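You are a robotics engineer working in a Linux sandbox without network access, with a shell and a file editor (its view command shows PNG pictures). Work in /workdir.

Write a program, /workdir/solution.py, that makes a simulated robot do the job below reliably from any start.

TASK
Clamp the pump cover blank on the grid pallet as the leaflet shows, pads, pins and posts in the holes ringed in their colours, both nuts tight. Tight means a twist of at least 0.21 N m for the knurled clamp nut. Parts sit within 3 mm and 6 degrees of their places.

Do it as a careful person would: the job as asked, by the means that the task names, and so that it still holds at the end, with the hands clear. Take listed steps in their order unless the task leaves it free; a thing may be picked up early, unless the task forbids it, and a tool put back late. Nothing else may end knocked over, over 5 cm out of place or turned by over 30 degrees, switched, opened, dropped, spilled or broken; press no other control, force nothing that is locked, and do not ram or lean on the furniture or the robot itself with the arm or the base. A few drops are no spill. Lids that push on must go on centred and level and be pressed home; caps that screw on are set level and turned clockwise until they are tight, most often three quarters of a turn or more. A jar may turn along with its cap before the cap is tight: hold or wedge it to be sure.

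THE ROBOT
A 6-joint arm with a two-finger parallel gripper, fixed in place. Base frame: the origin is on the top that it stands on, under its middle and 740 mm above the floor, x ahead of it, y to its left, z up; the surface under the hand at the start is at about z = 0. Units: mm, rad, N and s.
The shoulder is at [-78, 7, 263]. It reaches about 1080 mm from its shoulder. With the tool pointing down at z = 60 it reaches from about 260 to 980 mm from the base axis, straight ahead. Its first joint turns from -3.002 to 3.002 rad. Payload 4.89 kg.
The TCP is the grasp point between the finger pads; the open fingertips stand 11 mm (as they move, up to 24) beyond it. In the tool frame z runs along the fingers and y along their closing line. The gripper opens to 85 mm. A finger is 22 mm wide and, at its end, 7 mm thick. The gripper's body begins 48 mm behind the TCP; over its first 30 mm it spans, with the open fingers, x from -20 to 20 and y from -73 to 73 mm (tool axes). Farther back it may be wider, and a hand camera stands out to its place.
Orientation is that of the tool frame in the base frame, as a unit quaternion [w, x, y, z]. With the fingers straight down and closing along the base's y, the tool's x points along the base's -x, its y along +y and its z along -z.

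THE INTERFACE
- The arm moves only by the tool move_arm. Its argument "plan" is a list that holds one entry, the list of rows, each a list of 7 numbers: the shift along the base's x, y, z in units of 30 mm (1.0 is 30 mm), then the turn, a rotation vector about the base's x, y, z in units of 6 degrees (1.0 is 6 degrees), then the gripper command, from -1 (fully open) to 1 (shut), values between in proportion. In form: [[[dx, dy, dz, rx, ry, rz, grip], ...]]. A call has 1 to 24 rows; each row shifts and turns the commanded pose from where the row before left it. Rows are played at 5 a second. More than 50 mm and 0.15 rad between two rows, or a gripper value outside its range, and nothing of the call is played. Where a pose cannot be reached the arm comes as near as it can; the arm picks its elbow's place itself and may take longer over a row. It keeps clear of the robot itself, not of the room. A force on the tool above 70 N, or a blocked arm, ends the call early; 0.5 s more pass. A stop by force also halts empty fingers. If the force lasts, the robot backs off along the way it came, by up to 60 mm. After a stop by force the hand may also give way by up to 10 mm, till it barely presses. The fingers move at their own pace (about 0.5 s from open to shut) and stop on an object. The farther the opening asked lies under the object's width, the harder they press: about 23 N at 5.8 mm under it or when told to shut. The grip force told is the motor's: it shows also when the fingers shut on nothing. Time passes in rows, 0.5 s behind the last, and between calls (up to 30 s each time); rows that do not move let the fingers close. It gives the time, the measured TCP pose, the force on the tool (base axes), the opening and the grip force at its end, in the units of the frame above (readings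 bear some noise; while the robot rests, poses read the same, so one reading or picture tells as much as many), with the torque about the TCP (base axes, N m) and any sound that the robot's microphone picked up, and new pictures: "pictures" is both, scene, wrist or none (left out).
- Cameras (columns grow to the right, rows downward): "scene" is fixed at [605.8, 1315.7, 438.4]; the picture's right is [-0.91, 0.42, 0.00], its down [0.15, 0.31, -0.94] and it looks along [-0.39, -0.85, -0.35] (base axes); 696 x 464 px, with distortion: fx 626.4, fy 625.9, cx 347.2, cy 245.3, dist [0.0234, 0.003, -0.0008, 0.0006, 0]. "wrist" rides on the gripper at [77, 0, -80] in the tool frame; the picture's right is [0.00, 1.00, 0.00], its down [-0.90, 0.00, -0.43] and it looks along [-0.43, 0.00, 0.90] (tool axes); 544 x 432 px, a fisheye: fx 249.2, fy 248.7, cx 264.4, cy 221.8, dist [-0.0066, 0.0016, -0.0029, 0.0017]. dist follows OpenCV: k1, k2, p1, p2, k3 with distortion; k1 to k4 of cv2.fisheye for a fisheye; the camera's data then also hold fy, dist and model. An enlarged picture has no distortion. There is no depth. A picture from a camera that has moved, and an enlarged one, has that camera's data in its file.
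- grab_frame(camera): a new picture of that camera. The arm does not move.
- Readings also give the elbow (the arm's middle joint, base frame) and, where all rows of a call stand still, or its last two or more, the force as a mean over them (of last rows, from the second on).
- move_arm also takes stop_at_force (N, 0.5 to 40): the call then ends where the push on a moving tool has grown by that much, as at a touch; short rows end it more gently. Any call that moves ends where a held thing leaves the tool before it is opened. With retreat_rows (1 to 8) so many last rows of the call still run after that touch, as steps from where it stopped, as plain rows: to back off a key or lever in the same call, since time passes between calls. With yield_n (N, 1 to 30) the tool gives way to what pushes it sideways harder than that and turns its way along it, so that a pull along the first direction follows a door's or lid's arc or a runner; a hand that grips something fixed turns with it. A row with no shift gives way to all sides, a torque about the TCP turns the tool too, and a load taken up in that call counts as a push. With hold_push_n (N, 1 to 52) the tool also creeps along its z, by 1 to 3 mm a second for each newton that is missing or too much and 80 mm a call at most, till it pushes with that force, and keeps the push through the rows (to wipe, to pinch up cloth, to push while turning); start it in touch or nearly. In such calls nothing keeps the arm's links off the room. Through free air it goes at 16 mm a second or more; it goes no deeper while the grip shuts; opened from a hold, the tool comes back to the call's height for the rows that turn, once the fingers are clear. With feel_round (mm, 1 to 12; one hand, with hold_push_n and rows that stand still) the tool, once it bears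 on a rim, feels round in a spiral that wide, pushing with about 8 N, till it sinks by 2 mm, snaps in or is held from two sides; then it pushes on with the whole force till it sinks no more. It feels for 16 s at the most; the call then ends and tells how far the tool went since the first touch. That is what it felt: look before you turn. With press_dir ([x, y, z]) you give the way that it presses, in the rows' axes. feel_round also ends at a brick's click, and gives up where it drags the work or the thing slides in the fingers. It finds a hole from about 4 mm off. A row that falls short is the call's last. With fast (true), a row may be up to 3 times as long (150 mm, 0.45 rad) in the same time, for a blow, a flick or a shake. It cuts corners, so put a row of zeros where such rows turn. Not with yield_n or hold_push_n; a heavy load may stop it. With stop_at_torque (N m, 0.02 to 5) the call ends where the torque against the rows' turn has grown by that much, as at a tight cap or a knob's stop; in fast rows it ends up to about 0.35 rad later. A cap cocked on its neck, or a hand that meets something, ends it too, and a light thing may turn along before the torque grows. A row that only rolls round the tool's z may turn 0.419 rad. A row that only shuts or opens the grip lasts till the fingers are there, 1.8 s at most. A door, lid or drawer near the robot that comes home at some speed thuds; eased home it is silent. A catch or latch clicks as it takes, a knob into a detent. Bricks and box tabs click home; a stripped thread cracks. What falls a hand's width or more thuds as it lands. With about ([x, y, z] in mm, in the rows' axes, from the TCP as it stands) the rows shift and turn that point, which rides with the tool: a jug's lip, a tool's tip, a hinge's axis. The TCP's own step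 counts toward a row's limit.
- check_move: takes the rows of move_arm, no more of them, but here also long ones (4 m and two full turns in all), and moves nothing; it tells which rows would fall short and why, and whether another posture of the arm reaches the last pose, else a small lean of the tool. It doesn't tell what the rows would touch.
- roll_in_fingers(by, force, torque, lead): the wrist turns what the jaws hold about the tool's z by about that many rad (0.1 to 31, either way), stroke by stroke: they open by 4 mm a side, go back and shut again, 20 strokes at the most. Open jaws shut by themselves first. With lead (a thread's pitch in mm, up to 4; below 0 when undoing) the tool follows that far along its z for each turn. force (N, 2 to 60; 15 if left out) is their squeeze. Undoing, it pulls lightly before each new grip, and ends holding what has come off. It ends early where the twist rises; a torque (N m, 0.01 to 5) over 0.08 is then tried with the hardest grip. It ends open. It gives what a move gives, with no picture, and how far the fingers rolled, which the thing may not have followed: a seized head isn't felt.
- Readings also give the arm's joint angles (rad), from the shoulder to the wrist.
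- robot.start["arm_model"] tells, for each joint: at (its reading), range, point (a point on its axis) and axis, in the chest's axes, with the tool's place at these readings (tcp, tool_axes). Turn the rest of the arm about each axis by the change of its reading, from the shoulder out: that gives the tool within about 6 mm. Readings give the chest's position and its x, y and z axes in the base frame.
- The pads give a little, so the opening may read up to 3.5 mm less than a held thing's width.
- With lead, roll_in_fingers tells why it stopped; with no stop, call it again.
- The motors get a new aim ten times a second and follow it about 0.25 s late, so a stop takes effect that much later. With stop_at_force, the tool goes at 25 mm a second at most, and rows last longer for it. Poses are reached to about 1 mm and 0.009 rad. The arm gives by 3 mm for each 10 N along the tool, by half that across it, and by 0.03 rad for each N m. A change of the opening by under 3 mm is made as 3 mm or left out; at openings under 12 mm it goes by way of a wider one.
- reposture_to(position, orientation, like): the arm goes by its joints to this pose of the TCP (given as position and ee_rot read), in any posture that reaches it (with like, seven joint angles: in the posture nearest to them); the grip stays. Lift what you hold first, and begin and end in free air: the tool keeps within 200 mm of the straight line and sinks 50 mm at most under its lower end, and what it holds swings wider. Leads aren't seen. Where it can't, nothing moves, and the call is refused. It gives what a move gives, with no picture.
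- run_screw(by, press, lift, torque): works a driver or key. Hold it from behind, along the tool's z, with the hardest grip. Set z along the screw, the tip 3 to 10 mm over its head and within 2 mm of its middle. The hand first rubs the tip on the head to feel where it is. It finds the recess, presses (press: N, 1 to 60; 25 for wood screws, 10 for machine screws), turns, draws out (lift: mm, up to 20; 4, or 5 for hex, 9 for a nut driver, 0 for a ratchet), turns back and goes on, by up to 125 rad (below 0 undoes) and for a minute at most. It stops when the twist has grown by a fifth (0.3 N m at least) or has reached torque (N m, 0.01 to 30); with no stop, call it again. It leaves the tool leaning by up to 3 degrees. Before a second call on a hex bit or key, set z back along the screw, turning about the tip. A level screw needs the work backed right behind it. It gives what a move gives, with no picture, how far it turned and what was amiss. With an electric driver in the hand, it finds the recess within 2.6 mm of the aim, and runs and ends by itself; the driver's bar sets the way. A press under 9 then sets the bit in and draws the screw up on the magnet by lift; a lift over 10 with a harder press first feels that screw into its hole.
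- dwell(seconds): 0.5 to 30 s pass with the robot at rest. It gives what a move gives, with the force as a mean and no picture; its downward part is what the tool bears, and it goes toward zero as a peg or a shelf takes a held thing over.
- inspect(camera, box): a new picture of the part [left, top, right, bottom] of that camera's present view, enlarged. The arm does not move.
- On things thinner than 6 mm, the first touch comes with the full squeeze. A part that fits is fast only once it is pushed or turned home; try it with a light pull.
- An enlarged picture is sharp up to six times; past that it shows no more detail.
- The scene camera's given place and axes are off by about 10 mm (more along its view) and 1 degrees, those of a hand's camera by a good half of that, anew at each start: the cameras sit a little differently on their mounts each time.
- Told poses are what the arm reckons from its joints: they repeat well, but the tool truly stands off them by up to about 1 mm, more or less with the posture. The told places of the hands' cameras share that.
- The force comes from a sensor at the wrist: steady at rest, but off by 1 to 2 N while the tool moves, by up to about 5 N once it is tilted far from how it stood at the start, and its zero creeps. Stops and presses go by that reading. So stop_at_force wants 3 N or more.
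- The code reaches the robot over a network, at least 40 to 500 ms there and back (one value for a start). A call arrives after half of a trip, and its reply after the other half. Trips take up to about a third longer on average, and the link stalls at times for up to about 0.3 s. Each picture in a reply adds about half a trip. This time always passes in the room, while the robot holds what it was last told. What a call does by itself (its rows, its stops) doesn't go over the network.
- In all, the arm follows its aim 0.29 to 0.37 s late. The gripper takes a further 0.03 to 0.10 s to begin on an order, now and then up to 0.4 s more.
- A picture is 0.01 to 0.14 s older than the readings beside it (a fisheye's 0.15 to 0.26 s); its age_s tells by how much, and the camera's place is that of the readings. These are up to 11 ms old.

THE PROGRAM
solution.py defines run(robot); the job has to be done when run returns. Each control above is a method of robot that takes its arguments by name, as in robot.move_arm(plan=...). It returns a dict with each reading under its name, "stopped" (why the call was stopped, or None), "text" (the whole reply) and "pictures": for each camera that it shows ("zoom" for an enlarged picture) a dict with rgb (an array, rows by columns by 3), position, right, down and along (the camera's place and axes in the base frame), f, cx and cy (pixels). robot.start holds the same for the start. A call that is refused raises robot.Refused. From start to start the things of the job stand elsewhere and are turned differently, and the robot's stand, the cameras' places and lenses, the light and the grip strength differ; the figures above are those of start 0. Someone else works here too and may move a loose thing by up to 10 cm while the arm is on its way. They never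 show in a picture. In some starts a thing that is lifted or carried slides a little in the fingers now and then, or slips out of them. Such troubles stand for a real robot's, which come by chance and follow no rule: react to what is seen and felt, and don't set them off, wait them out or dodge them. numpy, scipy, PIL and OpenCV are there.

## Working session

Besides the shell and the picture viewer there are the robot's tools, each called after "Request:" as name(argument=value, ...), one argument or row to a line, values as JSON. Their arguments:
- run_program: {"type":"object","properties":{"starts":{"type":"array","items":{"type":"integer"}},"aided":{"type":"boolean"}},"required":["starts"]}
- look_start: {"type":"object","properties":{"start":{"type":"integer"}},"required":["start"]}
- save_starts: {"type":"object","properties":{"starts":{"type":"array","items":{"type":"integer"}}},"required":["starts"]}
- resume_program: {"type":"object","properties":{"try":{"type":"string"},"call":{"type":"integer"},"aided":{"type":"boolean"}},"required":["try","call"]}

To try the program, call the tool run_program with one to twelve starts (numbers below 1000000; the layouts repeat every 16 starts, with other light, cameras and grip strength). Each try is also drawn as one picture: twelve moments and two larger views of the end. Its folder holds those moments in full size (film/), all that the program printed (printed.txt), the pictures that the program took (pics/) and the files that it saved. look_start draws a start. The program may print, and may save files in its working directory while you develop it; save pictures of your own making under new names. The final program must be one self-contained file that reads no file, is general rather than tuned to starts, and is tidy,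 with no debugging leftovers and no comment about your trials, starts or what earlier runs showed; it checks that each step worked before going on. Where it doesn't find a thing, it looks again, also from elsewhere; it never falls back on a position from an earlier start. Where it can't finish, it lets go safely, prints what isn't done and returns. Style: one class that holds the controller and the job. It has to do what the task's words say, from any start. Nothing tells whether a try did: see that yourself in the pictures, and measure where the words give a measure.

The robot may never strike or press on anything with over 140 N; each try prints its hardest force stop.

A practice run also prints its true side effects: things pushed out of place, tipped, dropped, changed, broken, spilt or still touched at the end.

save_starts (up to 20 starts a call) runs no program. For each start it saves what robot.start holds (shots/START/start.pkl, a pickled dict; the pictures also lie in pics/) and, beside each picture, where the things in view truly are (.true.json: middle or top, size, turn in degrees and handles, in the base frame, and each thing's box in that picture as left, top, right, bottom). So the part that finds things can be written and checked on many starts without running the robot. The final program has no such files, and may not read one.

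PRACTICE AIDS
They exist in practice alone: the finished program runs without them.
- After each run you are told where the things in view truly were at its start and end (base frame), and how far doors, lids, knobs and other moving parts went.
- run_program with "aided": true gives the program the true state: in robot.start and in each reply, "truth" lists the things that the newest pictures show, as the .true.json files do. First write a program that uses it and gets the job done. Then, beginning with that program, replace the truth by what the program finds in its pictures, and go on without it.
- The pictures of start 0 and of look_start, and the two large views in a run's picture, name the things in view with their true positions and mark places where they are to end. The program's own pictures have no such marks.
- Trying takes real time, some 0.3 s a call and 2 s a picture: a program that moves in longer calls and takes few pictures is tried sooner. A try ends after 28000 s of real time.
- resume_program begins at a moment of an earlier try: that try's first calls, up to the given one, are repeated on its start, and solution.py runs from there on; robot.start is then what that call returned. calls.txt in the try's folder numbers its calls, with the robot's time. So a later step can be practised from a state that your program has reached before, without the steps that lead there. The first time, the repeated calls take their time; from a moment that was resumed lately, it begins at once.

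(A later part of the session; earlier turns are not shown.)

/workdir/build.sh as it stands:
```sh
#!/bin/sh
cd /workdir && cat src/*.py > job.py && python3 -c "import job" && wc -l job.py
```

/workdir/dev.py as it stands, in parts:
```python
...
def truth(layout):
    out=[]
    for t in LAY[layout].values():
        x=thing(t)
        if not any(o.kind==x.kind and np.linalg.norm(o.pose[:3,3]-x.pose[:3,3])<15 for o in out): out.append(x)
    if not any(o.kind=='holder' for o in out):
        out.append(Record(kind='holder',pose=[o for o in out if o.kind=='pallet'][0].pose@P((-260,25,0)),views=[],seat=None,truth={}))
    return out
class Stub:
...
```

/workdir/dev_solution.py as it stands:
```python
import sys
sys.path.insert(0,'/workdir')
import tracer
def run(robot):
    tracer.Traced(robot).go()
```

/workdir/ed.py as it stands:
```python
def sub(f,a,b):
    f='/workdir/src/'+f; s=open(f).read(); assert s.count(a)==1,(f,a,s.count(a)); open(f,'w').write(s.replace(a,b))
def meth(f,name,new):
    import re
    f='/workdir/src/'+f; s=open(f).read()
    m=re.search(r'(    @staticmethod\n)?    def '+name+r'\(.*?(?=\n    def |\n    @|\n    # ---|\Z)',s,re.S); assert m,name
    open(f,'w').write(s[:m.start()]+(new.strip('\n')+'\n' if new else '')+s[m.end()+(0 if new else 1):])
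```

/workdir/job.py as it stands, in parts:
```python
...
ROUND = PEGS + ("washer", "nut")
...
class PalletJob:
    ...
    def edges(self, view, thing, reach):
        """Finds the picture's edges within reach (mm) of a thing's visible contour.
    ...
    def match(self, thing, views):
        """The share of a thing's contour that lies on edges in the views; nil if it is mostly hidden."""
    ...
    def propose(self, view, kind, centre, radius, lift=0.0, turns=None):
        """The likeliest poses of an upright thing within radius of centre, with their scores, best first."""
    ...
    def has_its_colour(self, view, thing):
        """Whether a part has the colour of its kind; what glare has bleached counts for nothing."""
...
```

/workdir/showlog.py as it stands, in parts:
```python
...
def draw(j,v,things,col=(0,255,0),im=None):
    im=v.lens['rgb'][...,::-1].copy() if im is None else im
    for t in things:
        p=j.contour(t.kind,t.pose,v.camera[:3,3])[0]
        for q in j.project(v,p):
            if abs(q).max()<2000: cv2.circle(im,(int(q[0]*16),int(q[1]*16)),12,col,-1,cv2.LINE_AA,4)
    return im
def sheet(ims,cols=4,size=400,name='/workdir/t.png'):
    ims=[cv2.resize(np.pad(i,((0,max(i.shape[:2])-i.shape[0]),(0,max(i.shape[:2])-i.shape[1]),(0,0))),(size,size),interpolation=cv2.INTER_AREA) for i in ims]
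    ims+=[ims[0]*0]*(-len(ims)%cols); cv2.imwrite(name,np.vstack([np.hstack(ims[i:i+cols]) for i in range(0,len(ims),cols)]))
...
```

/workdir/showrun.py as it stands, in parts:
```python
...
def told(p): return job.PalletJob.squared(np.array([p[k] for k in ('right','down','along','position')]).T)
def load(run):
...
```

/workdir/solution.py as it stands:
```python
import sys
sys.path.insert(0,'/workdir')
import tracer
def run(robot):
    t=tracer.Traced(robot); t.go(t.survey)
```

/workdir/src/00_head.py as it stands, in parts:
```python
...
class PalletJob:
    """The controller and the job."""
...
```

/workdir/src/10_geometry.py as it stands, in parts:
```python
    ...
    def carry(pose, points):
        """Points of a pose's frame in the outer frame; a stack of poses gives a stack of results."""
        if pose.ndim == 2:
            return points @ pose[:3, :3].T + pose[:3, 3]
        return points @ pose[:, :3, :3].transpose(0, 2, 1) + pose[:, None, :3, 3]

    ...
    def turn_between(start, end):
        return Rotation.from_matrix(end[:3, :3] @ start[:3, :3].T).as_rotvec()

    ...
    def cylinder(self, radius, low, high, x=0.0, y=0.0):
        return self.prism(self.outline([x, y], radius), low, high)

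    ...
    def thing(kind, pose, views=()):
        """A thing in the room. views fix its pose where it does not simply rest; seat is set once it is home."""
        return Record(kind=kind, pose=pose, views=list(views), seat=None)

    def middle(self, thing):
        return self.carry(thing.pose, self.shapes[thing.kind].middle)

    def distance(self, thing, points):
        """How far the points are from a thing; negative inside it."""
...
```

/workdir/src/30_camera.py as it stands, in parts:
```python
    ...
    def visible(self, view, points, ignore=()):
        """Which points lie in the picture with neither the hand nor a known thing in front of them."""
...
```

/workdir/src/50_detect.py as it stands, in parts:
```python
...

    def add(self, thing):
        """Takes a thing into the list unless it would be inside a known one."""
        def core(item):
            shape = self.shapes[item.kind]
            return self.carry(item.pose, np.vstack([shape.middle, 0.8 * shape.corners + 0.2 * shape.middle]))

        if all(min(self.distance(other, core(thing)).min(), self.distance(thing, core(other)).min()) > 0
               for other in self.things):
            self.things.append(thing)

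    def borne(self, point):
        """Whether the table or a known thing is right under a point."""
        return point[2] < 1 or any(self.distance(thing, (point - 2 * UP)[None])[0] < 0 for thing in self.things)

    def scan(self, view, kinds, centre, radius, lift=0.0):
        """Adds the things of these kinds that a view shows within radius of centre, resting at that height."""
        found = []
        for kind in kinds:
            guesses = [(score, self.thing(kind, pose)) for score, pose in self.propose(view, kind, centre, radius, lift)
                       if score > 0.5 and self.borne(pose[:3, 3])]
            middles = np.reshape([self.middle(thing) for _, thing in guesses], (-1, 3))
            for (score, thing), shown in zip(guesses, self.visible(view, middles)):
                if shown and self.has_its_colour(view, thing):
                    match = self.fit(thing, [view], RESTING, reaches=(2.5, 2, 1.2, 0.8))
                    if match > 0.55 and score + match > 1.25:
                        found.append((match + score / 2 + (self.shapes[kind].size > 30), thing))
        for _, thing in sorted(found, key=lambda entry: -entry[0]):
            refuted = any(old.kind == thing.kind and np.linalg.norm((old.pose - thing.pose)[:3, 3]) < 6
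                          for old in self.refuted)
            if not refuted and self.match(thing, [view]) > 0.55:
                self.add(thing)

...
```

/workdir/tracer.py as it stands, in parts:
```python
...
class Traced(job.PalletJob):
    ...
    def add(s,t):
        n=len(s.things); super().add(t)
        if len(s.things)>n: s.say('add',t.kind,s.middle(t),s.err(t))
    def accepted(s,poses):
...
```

Request:
run_program(
  starts=[3,1,5,6,7,9,11,14],
  aided=true,
)

```text
start 3: the program ran to its end; ended at 112 s after 67 calls; force stops 0; side effects: none; picture: runs/019_start3/film.png
truly, at the start (base frame, mm): rest pad middle [720.0, -79.0, 16.0], turned 41.0 degrees; rest pad middle [608.0, -340.0, 16.0], turned 40.0 degrees; rest pad middle [766.0, -128.0, 16.0], turned 3.0 degrees; locating pin middle [562.0, -320.0, 24.0], turned 89.0 degrees; locating pin middle [828.0, -148.0, 24.0], turned -34.0 degrees; heel post middle [907.0, -245.0, 26.0], turned -44.0 degrees; heel post middle [658.0, -354.0, 26.0], turned -173.0 degrees; pump cover blank middle [235.0, -236.0, 17.0], turned -155.0 degrees; clamp arm middle [168.0, -485.0, 8.0], turned -129.0 degrees; thick washer middle [522.0, -359.0, 5.0], turned -141.0 degrees; clamp arm middle [108.0, -244.0, 8.0], turned -54.0 degrees; thick washer middle [431.0, -126.0, 5.0], turned 103.0 degrees; knurled clamp nut middle [329.0, -255.0, 7.0], turned -98.0 degrees; knurled clamp nut middle [377.0, -91.0, 7.0], turned -16.0 degrees; grid pallet middle [500.0, -222.0, 42.0], turned 180.0 degrees; pin holder middle [760.0, -250.0, 9.0], turned 180.0 degrees
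truly, at the end (base frame, mm): rest pad middle [720.0, -79.0, 16.0], turned 41.0 degrees; rest pad middle [608.0, -340.0, 16.0], turned 40.0 degrees; rest pad middle [766.0, -128.0, 16.0], turned 3.0 degrees; locating pin middle [562.0, -320.0, 24.0], turned 89.0 degrees; locating pin middle [828.0, -148.0, 24.0], turned -34.0 degrees; heel post middle [907.0, -245.0, 26.0], turned -44.0 degrees; heel post middle [658.0, -354.0, 26.0], turned -173.0 degrees; pump cover blank middle [235.0, -236.0, 17.0], turned -155.0 degrees; clamp arm middle [168.0, -485.0, 8.0], turned -129.0 degrees; thick washer middle [522.0, -359.0, 5.0], turned -141.0 degrees; clamp arm middle [108.0, -244.0, 8.0], turned -54.0 degrees; thick washer middle [431.0, -126.0, 5.0], turned 103.0 degrees; knurled clamp nut middle [329.0, -255.0, 7.0], turned -98.0 degrees; knurled clamp nut middle [377.0, -91.0, 7.0], turned -16.0 degrees; pallet leaflet middle [502.0, -529.0, 133.0], turned -173.0 degrees

start 1: the program ran to its end; ended at 142 s after 74 calls; force stops 0; side effects: none; picture: runs/019_start1/film.png
truly, at the start (base frame, mm): rest pad middle [517.0, -271.0, 16.0], turned -83.0 degrees; rest pad middle [569.0, -23.0, 16.0], turned -171.0 degrees; rest pad middle [719.0, -331.0, 16.0], turned 64.0 degrees; locating pin middle [652.0, -276.0, 24.0], turned 10.0 degrees; locating pin middle [610.0, -282.0, 24.0], turned 120.0 degrees; heel post middle [612.0, -72.0, 26.0], turned -6.0 degrees; heel post middle [479.0, -20.0, 26.0], turned 4.0 degrees; pump cover blank middle [197.0, -204.0, 17.0], turned -177.0 degrees; clamp arm middle [139.0, -421.0, 8.0], turned 179.0 degrees; thick washer middle [252.0, -338.0, 5.0], turned -65.0 degrees; clamp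 arm middle [74.0, -269.0, 8.0], turned 2.0 degrees; thick washer middle [274.0, -280.0, 5.0], turned -162.0 degrees; knurled clamp nut middle [441.0, -323.0, 7.0], turned -91.0 degrees; knurled clamp nut middle [347.0, -25.0, 7.0], turned 178.0 degrees; pallet leaflet middle [481.0, -496.0, 133.0], turned 177.0 degrees; grid pallet middle [450.0, -172.0, 42.0], turned 180.0 degrees
truly, at the end (base frame, mm): rest pad middle [517.0, -271.0, 16.0], turned -83.0 degrees; rest pad middle [569.0, -23.0, 16.0], turned -171.0 degrees; rest pad middle [719.0, -331.0, 16.0], turned 64.0 degrees; locating pin middle [652.0, -276.0, 24.0], turned 10.0 degrees; locating pin middle [610.0, -282.0, 24.0], turned 120.0 degrees; heel post middle [612.0, -72.0, 26.0], turned -6.0 degrees; heel post middle [479.0, -20.0, 26.0], turned 4.0 degrees; pump cover blank middle [197.0, -204.0, 17.0], turned -177.0 degrees; clamp arm middle [139.0, -421.0, 8.0], turned 179.0 degrees; thick washer middle [252.0, -338.0, 5.0], turned -65.0 degrees; clamp arm middle [74.0, -269.0, 8.0], turned 2.0 degrees; thick washer middle [274.0, -280.0, 5.0], turned -162.0 degrees; knurled clamp nut middle [441.0, -323.0, 7.0], turned -91.0 degrees; knurled clamp nut middle [347.0, -25.0, 7.0], turned 178.0 degrees; pin holder middle [710.0, -200.0, 9.0], turned 180.0 degrees; grid pallet middle [450.0, -172.0, 42.0], turned 180.0 degrees

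start 5: the program ran to its end; ended at 119 s after 57 calls; force stops 0; side effects: none; picture: runs/019_start5/film.png
truly, at the start (base frame, mm): rest pad middle [294.0, -391.0, 16.0], turned 110.0 degrees; rest pad middle [353.0, -392.0, 16.0], turned -107.0 degrees; rest pad middle [298.0, -251.0, 16.0], turned -55.0 degrees; locating pin middle [316.0, -175.0, 24.0], turned -83.0 degrees; locating pin middle [58.0, -480.0, 24.0], turned -102.0 degrees; heel post middle [36.0, -524.0, 26.0], turned -121.0 degrees; heel post middle [301.0, -136.0, 26.0], turned -159.0 degrees; pump cover blank middle [176.0, -710.0, 17.0], turned -111.0 degrees; clamp arm middle [87.0, -808.0, 8.0], turned 4.0 degrees; thick washer middle [164.0, -893.0, 5.0], turned -166.0 degrees; clamp arm middle [327.0, -778.0, 8.0], turned 73.0 degrees; thick washer middle [292.0, -515.0, 5.0], turned -102.0 degrees; knurled clamp nut middle [343.0, -590.0, 7.0], turned 27.0 degrees; knurled clamp nut middle [383.0, -839.0, 7.0], turned 0.0 degrees; grid pallet middle [172.0, -500.0, 42.0], turned -90.0 degrees; pallet leaflet middle [500.0, -456.0, 133.0], turned -87.0 degrees
truly, at the end (base frame, mm): rest pad middle [294.0, -391.0, 16.0], turned 110.0 degrees; rest pad middle [353.0, -392.0, 16.0], turned -107.0 degrees; rest pad middle [298.0, -251.0, 16.0], turned -55.0 degrees; locating pin middle [316.0, -175.0, 24.0], turned -83.0 degrees; locating pin middle [58.0, -480.0, 24.0], turned -102.0 degrees; heel post middle [36.0, -524.0, 26.0], turned -121.0 degrees; heel post middle [301.0, -136.0, 26.0], turned -159.0 degrees; pump cover blank middle [176.0, -710.0, 17.0], turned -111.0 degrees; clamp arm middle [87.0, -808.0, 8.0], turned 4.0 degrees;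 thick washer middle [164.0, -893.0, 5.0], turned -166.0 degrees; clamp arm middle [327.0, -778.0, 8.0], turned 73.0 degrees; thick washer middle [292.0, -515.0, 5.0], turned -102.0 degrees; knurled clamp nut middle [343.0, -590.0, 7.0], turned 27.0 degrees; knurled clamp nut middle [383.0, -839.0, 7.0], turned 0.0 degrees; pallet leaflet middle [500.0, -456.0, 133.0], turned -87.0 degrees

start 6: the program ran to its end; ended at 231 s after 129 calls; force stops 0; side effects: none; picture: runs/019_start6/film.png
truly, at the start (base frame, mm): rest pad middle [604.0, -211.0, 16.0], turned -73.0 degrees; rest pad middle [723.0, -363.0, 16.0], turned -41.0 degrees; rest pad middle [740.0, 32.0, 16.0], turned -14.0 degrees; locating pin middle [764.0, -278.0, 24.0], turned 108.0 degrees; locating pin middle [863.0, -75.0, 24.0], turned -77.0 degrees; heel post middle [717.0, -265.0, 26.0], turned 156.0 degrees; heel post middle [561.0, -275.0, 26.0], turned 112.0 degrees; pump cover blank middle [234.0, -136.0, 17.0], turned 153.0 degrees; clamp arm middle [382.0, -257.0, 8.0], turned -39.0 degrees; thick washer middle [418.0, -30.0, 5.0], turned -120.0 degrees; clamp arm middle [93.0, -290.0, 8.0], turned 11.0 degrees; thick washer middle [315.0, -255.0, 5.0], turned -22.0 degrees; knurled clamp nut middle [524.0, -222.0, 7.0], turned -119.0 degrees; knurled clamp nut middle [459.0, -257.0, 7.0], turned -97.0 degrees; pallet leaflet middle [443.0, -418.0, 133.0], turned 177.0 degrees; grid pallet middle [500.0, -122.0, 42.0], turned 180.0 degrees
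truly, at the end (base frame, mm): rest pad middle [604.0, -211.0, 16.0], turned -73.0 degrees; rest pad middle [723.0, -363.0, 16.0], turned -41.0 degrees; rest pad middle [740.0, 32.0, 16.0], turned -14.0 degrees; locating pin middle [764.0, -278.0, 24.0], turned 108.0 degrees; locating pin middle [863.0, -75.0, 24.0], turned -77.0 degrees; heel post middle [717.0, -265.0, 26.0], turned 156.0 degrees; heel post middle [561.0, -275.0, 26.0], turned 112.0 degrees; pump cover blank middle [234.0, -136.0, 17.0], turned 153.0 degrees; clamp arm middle [382.0, -257.0, 8.0], turned -39.0 degrees; thick washer middle [418.0, -30.0, 5.0], turned -120.0 degrees; clamp arm middle [93.0, -290.0, 8.0], turned 11.0 degrees; thick washer middle [315.0, -255.0, 5.0], turned -22.0 degrees; knurled clamp nut middle [524.0, -222.0, 7.0], turned -119.0 degrees; knurled clamp nut middle [459.0, -257.0, 7.0], turned -97.0 degrees; grid pallet middle [500.0, -122.0, 42.0], turned 180.0 degrees; pallet leaflet middle [443.0, -418.0, 133.0], turned 177.0 degrees

start 7: the program ran to its end; ended at 148 s after 65 calls; force stops 0; side effects: none; picture: runs/019_start7/film.png
truly, at the start (base frame, mm): rest pad middle [737.0, -157.0, 16.0], turned -45.0 degrees; rest pad middle [600.0, -361.0, 16.0], turned -59.0 degrees; rest pad middle [693.0, -135.0, 16.0], turned -168.0 degrees; locating pin middle [486.0, -323.0, 24.0], turned 91.0 degrees; locating pin middle [587.0, -310.0, 24.0], turned 115.0 degrees; heel post middle [795.0, -163.0, 26.0], turned 149.0 degrees; heel post middle [645.0, -179.0, 26.0], turned 21.0 degrees; pump cover blank middle [210.0, -141.0, 17.0], turned 164.0 degrees; clamp arm middle [76.0, -262.0, 8.0], turned -65.0 degrees; thick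 washer middle [464.0, -365.0, 5.0], turned 173.0 degrees; clamp arm middle [146.0, -458.0, 8.0], turned 102.0 degrees; thick washer middle [307.0, -338.0, 5.0], turned 99.0 degrees; knurled clamp nut middle [256.0, -247.0, 7.0], turned 178.0 degrees; knurled clamp nut middle [195.0, -350.0, 7.0], turned -168.0 degrees; grid pallet middle [450.0, -222.0, 42.0], turned 180.0 degrees; pin holder middle [710.0, -250.0, 9.0], turned 180.0 degrees
truly, at the end (base frame, mm): rest pad middle [737.0, -157.0, 16.0], turned -45.0 degrees; rest pad middle [600.0, -361.0, 16.0], turned -59.0 degrees; rest pad middle [693.0, -135.0, 16.0], turned -168.0 degrees; locating pin middle [486.0, -323.0, 24.0], turned 91.0 degrees; locating pin middle [587.0, -310.0, 24.0], turned 115.0 degrees; heel post middle [795.0, -163.0, 26.0], turned 149.0 degrees; heel post middle [645.0, -179.0, 26.0], turned 21.0 degrees; pump cover blank middle [210.0, -141.0, 17.0], turned 164.0 degrees; clamp arm middle [76.0, -262.0, 8.0], turned -65.0 degrees; thick washer middle [464.0, -365.0, 5.0], turned 173.0 degrees; clamp arm middle [146.0, -458.0, 8.0], turned 102.0 degrees; thick washer middle [307.0, -338.0, 5.0], turned 99.0 degrees; knurled clamp nut middle [256.0, -247.0, 7.0], turned 178.0 degrees; knurled clamp nut middle [195.0, -350.0, 7.0], turned -168.0 degrees; pin holder middle [710.0, -250.0, 9.0], turned 180.0 degrees; grid pallet middle [450.0, -222.0, 42.0], turned 180.0 degrees

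start 9: the program ran to its end; ended at 160 s after 81 calls; force stops 0; side effects: none; picture: runs/019_start9/film.png
truly, at the start (base frame, mm): rest pad middle [786.0, 248.0, 16.0], turned -4.0 degrees; rest pad middle [579.0, 64.0, 16.0], turned 155.0 degrees; rest pad middle [481.0, 28.0, 16.0], turned 20.0 degrees; locating pin middle [528.0, 74.0, 24.0], turned 63.0 degrees; locating pin middle [651.0, 89.0, 24.0], turned 114.0 degrees; heel post middle [403.0, 293.0, 26.0], turned 84.0 degrees; heel post middle [707.0, 316.0, 26.0], turned 168.0 degrees; pump cover blank middle [251.0, -115.0, 17.0], turned -136.0 degrees; clamp arm middle [374.0, -267.0, 8.0], turned -169.0 degrees; thick washer middle [366.0, -125.0, 5.0], turned -167.0 degrees; clamp arm middle [171.0, -240.0, 8.0], turned -45.0 degrees; thick washer middle [559.0, -2.0, 5.0], turned 119.0 degrees; knurled clamp nut middle [239.0, -239.0, 7.0], turned -31.0 degrees; knurled clamp nut middle [389.0, -82.0, 7.0], turned 140.0 degrees; pallet leaflet middle [624.0, -133.0, 133.0], turned -135.0 degrees
truly, at the end (base frame, mm): rest pad middle [786.0, 248.0, 16.0], turned -4.0 degrees; rest pad middle [579.0, 64.0, 16.0], turned 155.0 degrees; rest pad middle [481.0, 28.0, 16.0], turned 20.0 degrees; locating pin middle [528.0, 74.0, 24.0], turned 63.0 degrees; locating pin middle [651.0, 89.0, 24.0], turned 114.0 degrees; heel post middle [403.0, 293.0, 26.0], turned 84.0 degrees; heel post middle [707.0, 316.0, 26.0], turned 168.0 degrees; pump cover blank middle [251.0, -115.0, 17.0], turned -136.0 degrees; clamp arm middle [374.0, -267.0, 8.0], turned -169.0 degrees; thick washer middle [366.0, -125.0, 5.0], turned -167.0 degrees; clamp arm middle [171.0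, -240.0, 8.0], turned -45.0 degrees; thick washer middle [559.0, -2.0, 5.0], turned 119.0 degrees; knurled clamp nut middle [239.0, -239.0, 7.0], turned -31.0 degrees; knurled clamp nut middle [389.0, -82.0, 7.0], turned 140.0 degrees
Cannot look at [ -46. -137.]: no free way leads there.

start 11: the program ran to its end; ended at 196 s after 94 calls; force stops 0; side effects: none; picture: runs/019_start11/film.png
truly, at the start (base frame, mm): rest pad middle [886.0, -241.0, 16.0], turned -86.0 degrees; rest pad middle [578.0, 13.0, 16.0], turned 143.0 degrees; rest pad middle [729.0, -397.0, 16.0], turned -179.0 degrees; locating pin middle [781.0, -333.0, 24.0], turned 139.0 degrees; locating pin middle [636.0, -265.0, 24.0], turned -86.0 degrees; heel post middle [691.0, -37.0, 26.0], turned -142.0 degrees; heel post middle [286.0, -226.0, 26.0], turned 175.0 degrees; pump cover blank middle [232.0, -124.0, 17.0], turned -139.0 degrees; clamp arm middle [212.0, -280.0, 8.0], turned 88.0 degrees; thick washer middle [589.0, -292.0, 5.0], turned -131.0 degrees; clamp arm middle [81.0, -263.0, 8.0], turned -87.0 degrees; thick washer middle [449.0, -281.0, 5.0], turned 26.0 degrees; knurled clamp nut middle [198.0, -422.0, 7.0], turned 15.0 degrees; knurled clamp nut middle [133.0, -269.0, 7.0], turned -79.0 degrees; grid pallet middle [500.0, -172.0, 42.0], turned 180.0 degrees; pallet leaflet middle [473.0, -479.0, 133.0], turned 178.0 degrees
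truly, at the end (base frame, mm): rest pad middle [886.0, -241.0, 16.0], turned -86.0 degrees; rest pad middle [578.0, 13.0, 16.0], turned 143.0 degrees; rest pad middle [729.0, -397.0, 16.0], turned -179.0 degrees; locating pin middle [781.0, -333.0, 24.0], turned 139.0 degrees; locating pin middle [636.0, -265.0, 24.0], turned -86.0 degrees; heel post middle [691.0, -37.0, 26.0], turned -142.0 degrees; heel post middle [286.0, -226.0, 26.0], turned 175.0 degrees; pump cover blank middle [232.0, -124.0, 17.0], turned -139.0 degrees; clamp arm middle [212.0, -280.0, 8.0], turned 88.0 degrees; thick washer middle [589.0, -292.0, 5.0], turned -131.0 degrees; clamp arm middle [81.0, -263.0, 8.0], turned -87.0 degrees; thick washer middle [449.0, -281.0, 5.0], turned 26.0 degrees; knurled clamp nut middle [198.0, -422.0, 7.0], turned 15.0 degrees; knurled clamp nut middle [133.0, -269.0, 7.0], turned -79.0 degrees

start 14: the program ran to its end; ended at 147 s after 65 calls; force stops 0; side effects: none; picture: runs/019_start14/film.png
truly, at the start (base frame, mm): rest pad middle [465.0, -72.0, 16.0], turned 62.0 degrees; rest pad middle [477.0, -132.0, 16.0], turned -11.0 degrees; rest pad middle [832.0, -176.0, 16.0], turned -38.0 degrees; locating pin middle [752.0, -105.0, 24.0], turned -151.0 degrees; locating pin middle [568.0, -397.0, 24.0], turned 163.0 degrees; heel post middle [594.0, -303.0, 26.0], turned 162.0 degrees; heel post middle [602.0, -123.0, 26.0], turned 126.0 degrees; pump cover blank middle [219.0, -192.0, 17.0], turned 178.0 degrees; clamp arm middle [236.0, -298.0, 8.0], turned -89.0 degrees; thick washer middle [389.0, -356.0, 5.0], turned -104.0 degrees; clamp arm middle [7.0, -280.0, 8.0], turned 137.0 degrees; thick washer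 middle [537.0, -344.0, 5.0], turned 68.0 degrees; knurled clamp nut middle [130.0, -346.0, 7.0], turned 11.0 degrees; knurled clamp nut middle [224.0, -422.0, 7.0], turned 4.0 degrees; grid pallet middle [450.0, -222.0, 42.0], turned 180.0 degrees; pin holder middle [710.0, -250.0, 9.0], turned 180.0 degrees
truly, at the end (base frame, mm): rest pad middle [465.0, -72.0, 16.0], turned 62.0 degrees; rest pad middle [477.0, -132.0, 16.0], turned -11.0 degrees; rest pad middle [832.0, -176.0, 16.0], turned -38.0 degrees; locating pin middle [752.0, -105.0, 24.0], turned -151.0 degrees; locating pin middle [568.0, -397.0, 24.0], turned 163.0 degrees; heel post middle [594.0, -303.0, 26.0], turned 162.0 degrees; heel post middle [602.0, -123.0, 26.0], turned 126.0 degrees; pump cover blank middle [219.0, -192.0, 17.0], turned 178.0 degrees; clamp arm middle [236.0, -298.0, 8.0], turned -89.0 degrees; thick washer middle [389.0, -356.0, 5.0], turned -104.0 degrees; clamp arm middle [7.0, -280.0, 8.0], turned 137.0 degrees; thick washer middle [537.0, -344.0, 5.0], turned 68.0 degrees; knurled clamp nut middle [130.0, -346.0, 7.0], turned 11.0 degrees; knurled clamp nut middle [224.0, -422.0, 7.0], turned 4.0 degrees; pin holder middle [710.0, -250.0, 9.0], turned 180.0 degrees; grid pallet middle [450.0, -222.0, 42.0], turned 180.0 degrees
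```

```bash
cd /workdir && cat > t_survey.py <<'E'
from showrun import *
import glob
from scipy.spatial.transform import Rotation as R
np.set_printoptions(precision=2,suppress=True,linewidth=200)
for d in sorted(glob.glob(f'runs/{sys.argv[1]}*')):
    log=pickle.load(open(d+'/log.pkl','rb')); j=job.PalletJob(Stub(0)); n=int(d.split('start')[1])
    e=log[-1]; T=truth(n%16); F=e['fix']; p=[t[1] for t in e['things'] if t[0]=='pallet'][0]; tp=[t for t in T if t.kind=='pallet'][0].pose
    errs=[]
    for l in open(d+'/trace.txt'):
        if ' mount ' in l: break
        if 'add ' in l and 'err' in l: errs.append(np.array(l.split('err [')[1].split(']')[0].split(),float)[:2])
    errs=np.array(errs); r=np.linalg.norm(errs,axis=1)
    print(d[5:],'pallet',(p-tp)[:3,3],np.degrees(j.turn_between(tp,p))[2].round(2),'dq',np.degrees(e['dq'][:5]),'n',len(errs),'holder',sum(t[0]=='holder' for t in e['things']),'err med %.1f max %.1f'%(np.median(r),r.max()))
E
python3 t_survey.py 019; cut -c1-120 runs/019_start6/trace.txt | tail -22
```

```text
019_start1 pallet [ 0.27 -0.43  0.02] -0.04 dq [0.02 0.01 0.04 0.08 0.06] n 14 holder 0 err med 0.8 max 2.3
019_start11 pallet [-0.6  -0.14  0.04] -0.05 dq [-0.01 -0.01  0.07  0.12 -0.  ] n 14 holder 1 err med 0.8 max 1.5
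019_start14 pallet [-0.02  0.13  0.13] 0.07 dq [ 0.02 -0.07  0.06 -0.    0.07] n 14 holder 0 err med 0.7 max 1.3
019_start3 pallet [-0.76  0.2   0.  ] -0.02 dq [-0.13 -0.1   0.28  0.47 -0.29] n 14 holder 1 err med 1.5 max 3.0
019_start5 pallet [-0.41 -0.37 -0.07] -0.15 dq [0.01 0.02 0.05 0.01 0.06] n 14 holder 1 err med 1.0 max 1.7
019_start6 pallet [-0.55 -0.12  0.19] -0.06 dq [-0.02  0.05 -0.01 -0.01 -0.04] n 14 holder 1 err med 0.5 max 0.9
019_start7 pallet [ 0.68 -0.27 -0.04] -0.05 dq [-0.01  0.02 -0.01 -0.02 -0.01] n 14 holder 0 err med 0.8 max 1.3
019_start9 pallet [0.33 1.25 0.34] 0.0 dq [ 0.01  0.07 -0.04  0.08  0.  ] n 14 holder 1 err med 1.0 max 2.5
[  97    185s  181r]   refused way to [123.3  228.02 313.14]
[  98    185s  181r]   refused way to [123.3  228.02 313.14]
[  99    185s  182r]   refused way to [ 27.47 236.77 315.83]
[ 100    185s  182r]   refused way to [ 27.47 236.77 315.83]
[ 101    185s  183r]   refused way to [ 41.14 250.13 313.12]
[ 102    185s  183r]   refused way to [ 41.14 250.13 313.12]
[ 103    185s  183r]   refused way to [ 59.8  254.99 312.14]
[ 104    185s  184r]   refused way to [ 59.8  254.99 312.14]
[ 105    185s  184r]   refused way to [ 78.44 250.06 313.14]
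[ 106    185s  185r]   refused way to [ 78.44 250.06 313.14]
[ 107    185s  185r]   refused way to [ 92.06 236.66 315.85]
[ 108    185s  186r]   refused way to [ 92.06 236.66 315.85]
[ 109    185s  186r]   refused way to [ -3.77 228.13 313.12]
[ 110    185s  187r]   refused way to [ -3.77 228.13 313.12]
[ 111    185s  187r]   refused way to [  9.96 241.67 312.14]
[ 112    185s  187r]   refused way to [  9.96 241.67 312.14]
[ 113    185s  188r]   refused way to [ 28.56 246.72 313.14]
[ 114    185s  188r]   refused way to [ 28.56 246.72 313.14]
[ 115    185s  189r]   refused way to [ 47.07 241.93 315.85]
[ 116    185s  189r]   refused way to [ 47.07 241.93 315.85]
[ 129    230s  221r]   add nut [ 458.7  -257.56    8.23] err [-0.3  -0.56  1.23] tilt 0
[ 129    230s  221r] end
```

```bash
cd /workdir && python3 - <<'E'
from showrun import *
np.set_printoptions(precision=2,suppress=True,linewidth=200)
j,at,log=load('019_start6'); c=np.array([459.,-257,0]); ims=[]
for i in range(15,len(log)):
    v=at(i); h=j.thing('nut',P(c)); e=j.edges(v,h,1)
    if e and e.share>.3:
        g=j.propose(v,'nut',c,10); m=j.fit(h,[v],job.RESTING,reaches=(2.5,2,1.2,.8))
        print(i,v.told[:3,3],round(e.share,2),g and round(float(g[0][0]),2),round(m,2),j.has_its_colour(v,h),j.visible(v,j.middle(h)[None]))
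        if len(ims)<3: ims.append(draw(j,v,[h]))
sheet(ims,cols=3,size=500)
E
```

```text
15 [494.9 -59.1 258.4] 1.0 0.9 0.28 True [ True]
16 [ 427.6 -193.9  219.6] 1.0 0.93 0.24 True [ True]
17 [ 519.3 -159.5  405.7] 1.0 0.93 0.63 True [ True]
18 [ 459.  -279.7  229.5] 1.0 0.91 0.85 True [ True]
19 [ 447.4 -360.1  204.1] 1.0 0.93 0.9 True [ True]
20 [ 544.2 -278.3  212.7] 1.0 0.87 0.92 True [ True]
30 [401.8 -24.2 383.3] 1.0 0.89 0.57 True [ True]
32 [ 321.6 -104.7  390. ] 1.0 0.91 0.63 True [ True]
```

View /workdir/t.png

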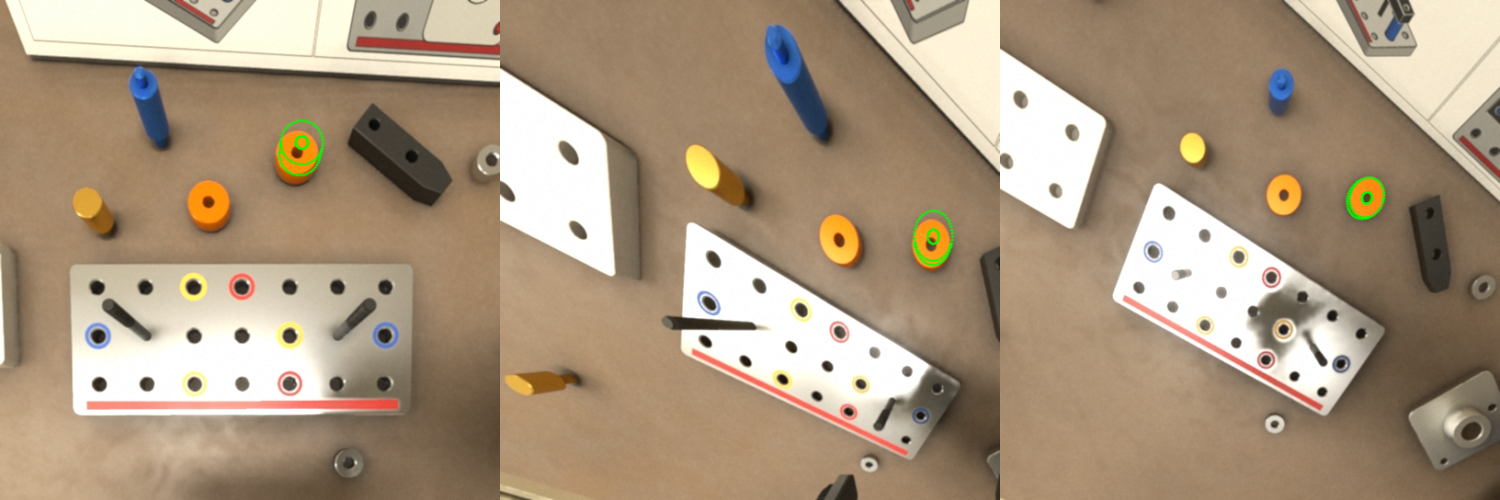

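```bash
cd /workdir && cat > t_cand.py <<'E'
from showrun import *
import glob
out=[]
for d in sorted(glob.glob('runs/019*')):
    j,at,log=load(d[5:]); T=truth(int(d.split('start')[1])%16)
    n=[i for i,e in enumerate(log) if not np.allclose(e['fix'],np.eye(4))][0]; k=0
    for i in range(n,len(log)):
        if log[i]['pic']['position'][2]<300 or k>4: continue
        v=at(i); k+=1; j.things=[t for t in j.things if t.kind in('stand','leaflet','pallet')]
        ray=v.tool[:3,:3]@[-.1,0,1]; c=v.camera[:3,3]+ray*(8-v.camera[2,3])/ray[2]
        for kind in job.THINGS:
            for score,pose in j.propose(v,kind,c,240):
                t=j.thing(kind,pose)
                if score>.5 and j.visible(v,j.middle(t)[None])[0] and j.has_its_colour(v,t):
                    m=j.fit(t,[v],job.RESTING,reaches=(2.5,2,1.2,.8))
                    near=min(T,key=lambda x:np.linalg.norm((x.pose-t.pose)[:2,3])); dist=np.linalg.norm((near.pose-t.pose)[:2,3])
                    out.append((d[5:],i,kind,float(score),m,near.kind==kind and dist<5,near.kind,dist))
pickle.dump(out,open('cand.pkl','wb'))
E
python3 t_cand.py; python3 - <<'E'
import pickle,numpy as np
o=pickle.load(open('/workdir/cand.pkl','rb'))
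for k in 'pad pin post blank arm washer nut holder'.split():
    t=[x for x in o if x[2]==k and x[5]]; f=[x for x in o if x[2]==k and not x[5]]
    print(k,len(t),'true low:',[(round(x[3],2),round(x[4],2)) for x in sorted(t,key=lambda x:x[4])[:7]],'med',np.median([x[4] for x in t]).round(2))
    print('     false',len(f),[(round(x[3],2),round(x[4],2),x[6],int(x[7])) for x in sorted(f,key=lambda x:-x[3]-x[4])[:6]])
E
```

```text
pad 37 true low: [(0.86, 0.71), (0.88, 0.75), (0.94, 0.79), (0.93, 0.79), (0.84, 0.8), (0.85, 0.81), (0.91, 0.81)] med 0.84
     false 54 [(0.97, 0.68, 'blank', 0), (0.95, 0.61, 'blank', 1), (0.96, 0.58, 'blank', 0), (0.95, 0.56, 'blank', 2), (0.96, 0.54, 'blank', 1), (0.95, 0.49, 'blank', 0)]
pin 25 true low: [(0.69, 0.47), (0.7, 0.59), (0.94, 0.63), (0.89, 0.64), (0.88, 0.64), (0.58, 0.68), (0.65, 0.69)] med 0.73
     false 33 [(0.93, 0.88, 'pallet', 36), (0.91, 0.83, 'pallet', 35), (0.89, 0.84, 'pallet', 35), (0.95, 0.77, 'pallet', 46), (0.93, 0.74, 'pallet', 35), (0.95, 0.7, 'pallet', 54)]
post 26 true low: [(0.88, 0.64), (0.96, 0.67), (0.91, 0.67), (0.93, 0.68), (0.85, 0.69), (0.92, 0.7), (0.88, 0.7)] med 0.76
     false 11 [(0.93, 0.45, 'pad', 1), (0.57, 0.23, 'post', 16), (0.59, 0.2, 'post', 17), (0.55, 0.23, 'post', 18), (0.58, 0.19, 'post', 17), (0.54, 0.22, 'post', 15)]
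blank 12 true low: [(0.83, 0.6), (0.61, 0.64), (0.82, 0.74), (0.88, 0.75), (0.89, 0.76), (0.75, 0.76), (0.9, 0.78)] med 0.77
     false 5 [(0.5, 0.18, 'holder', 38), (0.5, 0.17, 'holder', 37), (0.52, 0.14, 'holder', 37), (0.51, 0.14, 'holder', 38), (0.5, 0.14, 'holder', 38)]
arm 17 true low: [(0.65, 0.57), (0.75, 0.59), (0.74, 0.65), (0.7, 0.68), (0.66, 0.68), (0.74, 0.68), (0.76, 0.69)] med 0.71
     false 7 [(0.51, 0.72, 'arm', 23), (0.54, 0.63, 'arm', 21), (0.51, 0.62, 'arm', 22), (0.52, 0.58, 'arm', 23), (0.51, 0.55, 'arm', 23), (0.54, 0.48, 'arm', 22)]
washer 28 true low: [(0.92, 0.68), (0.94, 0.75), (0.91, 0.77), (0.84, 0.8), (0.9, 0.82), (0.93, 0.82), (0.84, 0.83)] med 0.89
     false 39 [(0.91, 0.58, 'post', 3), (0.64, 0.7, 'arm', 27), (0.61, 0.72, 'arm', 28), (0.61, 0.72, 'arm', 27), (0.56, 0.66, 'arm', 6), (0.6, 0.6, 'arm', 29)]
nut 23 true low: [(0.94, 0.48), (0.93, 0.53), (0.88, 0.54), (0.9, 0.56), (0.93, 0.57), (0.94, 0.58), (0.92, 0.64)] med 0.69
     false 1 [(0.52, 0.44, 'blank', 5)]
holder 10 true low: [(0.73, 0.68), (0.64, 0.86), (0.84, 0.87), (0.87, 0.93), (0.84, 0.93), (0.87, 0.93), (0.89, 0.94)] med 0.93
     false 17 [(0.59, 0.68, 'holder', 42), (0.6, 0.64, 'holder', 41), (0.59, 0.64, 'holder', 42), (0.58, 0.64, 'holder', 42), (0.59, 0.61, 'holder', 42), (0.55, 0.63, 'holder', 42)]
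```

```bash
cd /workdir && cat > t_nut.py <<'E'
from showrun import *
import glob
np.set_printoptions(precision=2,suppress=True,linewidth=200)
D=[]
for d in sorted(glob.glob('runs/019*'))+['runs/018_start13','runs/018_start6','runs/018_start5']:
    j,at,log=load(d[5:]); n=[i for i,e in enumerate(log) if not np.allclose(e['fix'],np.eye(4))][0]; k=0
    for i in (range(n,len(log)) if '019' in d else range(len(log)-8,len(log))):
        v=at(i); j.held=None
        for t in [t for t in (truth(int(d.split('start')[1])%16) if '019' in d else j.things) if t.kind=='nut' and t.pose[2,3]<5]:
            th=[x for x in j.things if x.kind!='nut']; old=j.things; j.things=th; e=j.edges(v,t,1); j.things=old
            if e and e.share>.9 and k<4 and np.linalg.norm(v.told[:3,3]-t.pose[:3,3])<470: D.append((th,v,t.pose)); k+=1
print(len(D)); j.held=None
def score(x):
    r,lo,hi,h=x; s=j.shapes['nut']; s.solids=[j.cylinder(r,lo,hi)]; s.marks=[j.cylinder(h,hi,hi)]
    out=[]
    for th,v,p in D:
        j.things=[]; out.append(j.fit(j.thing('nut',p),[v],job.RESTING,reaches=(2.5,1.2,.8)))
    return np.mean(out),np.min(out),np.array(out[-8:])
x=np.array([15,3,13.5,4.3]); best=score(x); print(best)
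for step in 1,.5,.25:
  for rep in range(2):
    for k in range(4):
        for d in step,-step:
            y=x.copy(); y[k]+=d; s=score(y)
            if s[0]>best[0]: best,x=s,y; break
  print(x,best)
E
time python3 t_nut.py
```

```text
34
(np.float64(0.7554964902085783), np.float64(0.5115929943283521), array([0.77, 0.89, 0.93, 0.78, 0.59, 0.89, 0.91, 0.92]))
[15.   4.  13.5  4.3] (np.float64(0.7566831968563479), np.float64(0.5168418858566344), array([0.78, 0.86, 0.91, 0.77, 0.62, 0.84, 0.88, 0.89]))
[15.   3.5 13.5  4.3] (np.float64(0.7576258433664109), np.float64(0.5174722820818676), array([0.78, 0.88, 0.93, 0.77, 0.6 , 0.87, 0.9 , 0.91]))
[15.    4.   13.75  4.3 ] (np.float64(0.7601264374574509), np.float64(0.510696662876746), array([0.78, 0.88, 0.92, 0.77, 0.61, 0.86, 0.89, 0.9 ]))
real	0m16.363s
user	0m16.110s
sys	0m0.360s
```

```bash
cd /workdir && python3 - <<'E'
from ed import *
sub('50_detect.py','if match > 0.55 and score + match > 1.25:','if match > 0.45 and score + match > 1.25:')
sub('50_detect.py','if not refuted and self.match(thing, [view]) > 0.55:','if not refuted and self.match(thing, [view]) > 0.45:')
meth('50_detect.py','add','''
    def add(self, thing):
        """Takes a thing into the list unless it would be inside a known one; a large thing ousts small loose ones."""
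        def core(item):
            shape = self.shapes[item.kind]
            return self.carry(item.pose, np.vstack([shape.middle, 0.8 * shape.corners + 0.2 * shape.middle]))

        def apart(other):
            return min(self.distance(other, core(thing)).min(), self.distance(thing, core(other)).min()) > 0

        if all(apart(other) or (other.kind in ROUND and other.seat is None and thing.kind not in ROUND)
               for other in self.things):
            self.things = [*filter(apart, self.things), thing]
''')
t=open('tracer.py').read()
t=t.replace("""n=len(s.things); super().add(t)
        if len(s.things)>n:""","""super().add(t)
        if s.things[-1] is t:""")
open('tracer.py','w').write(t)
E
./build.sh && cp dev_solution.py solution.py
```

```text
1359 job.py
```

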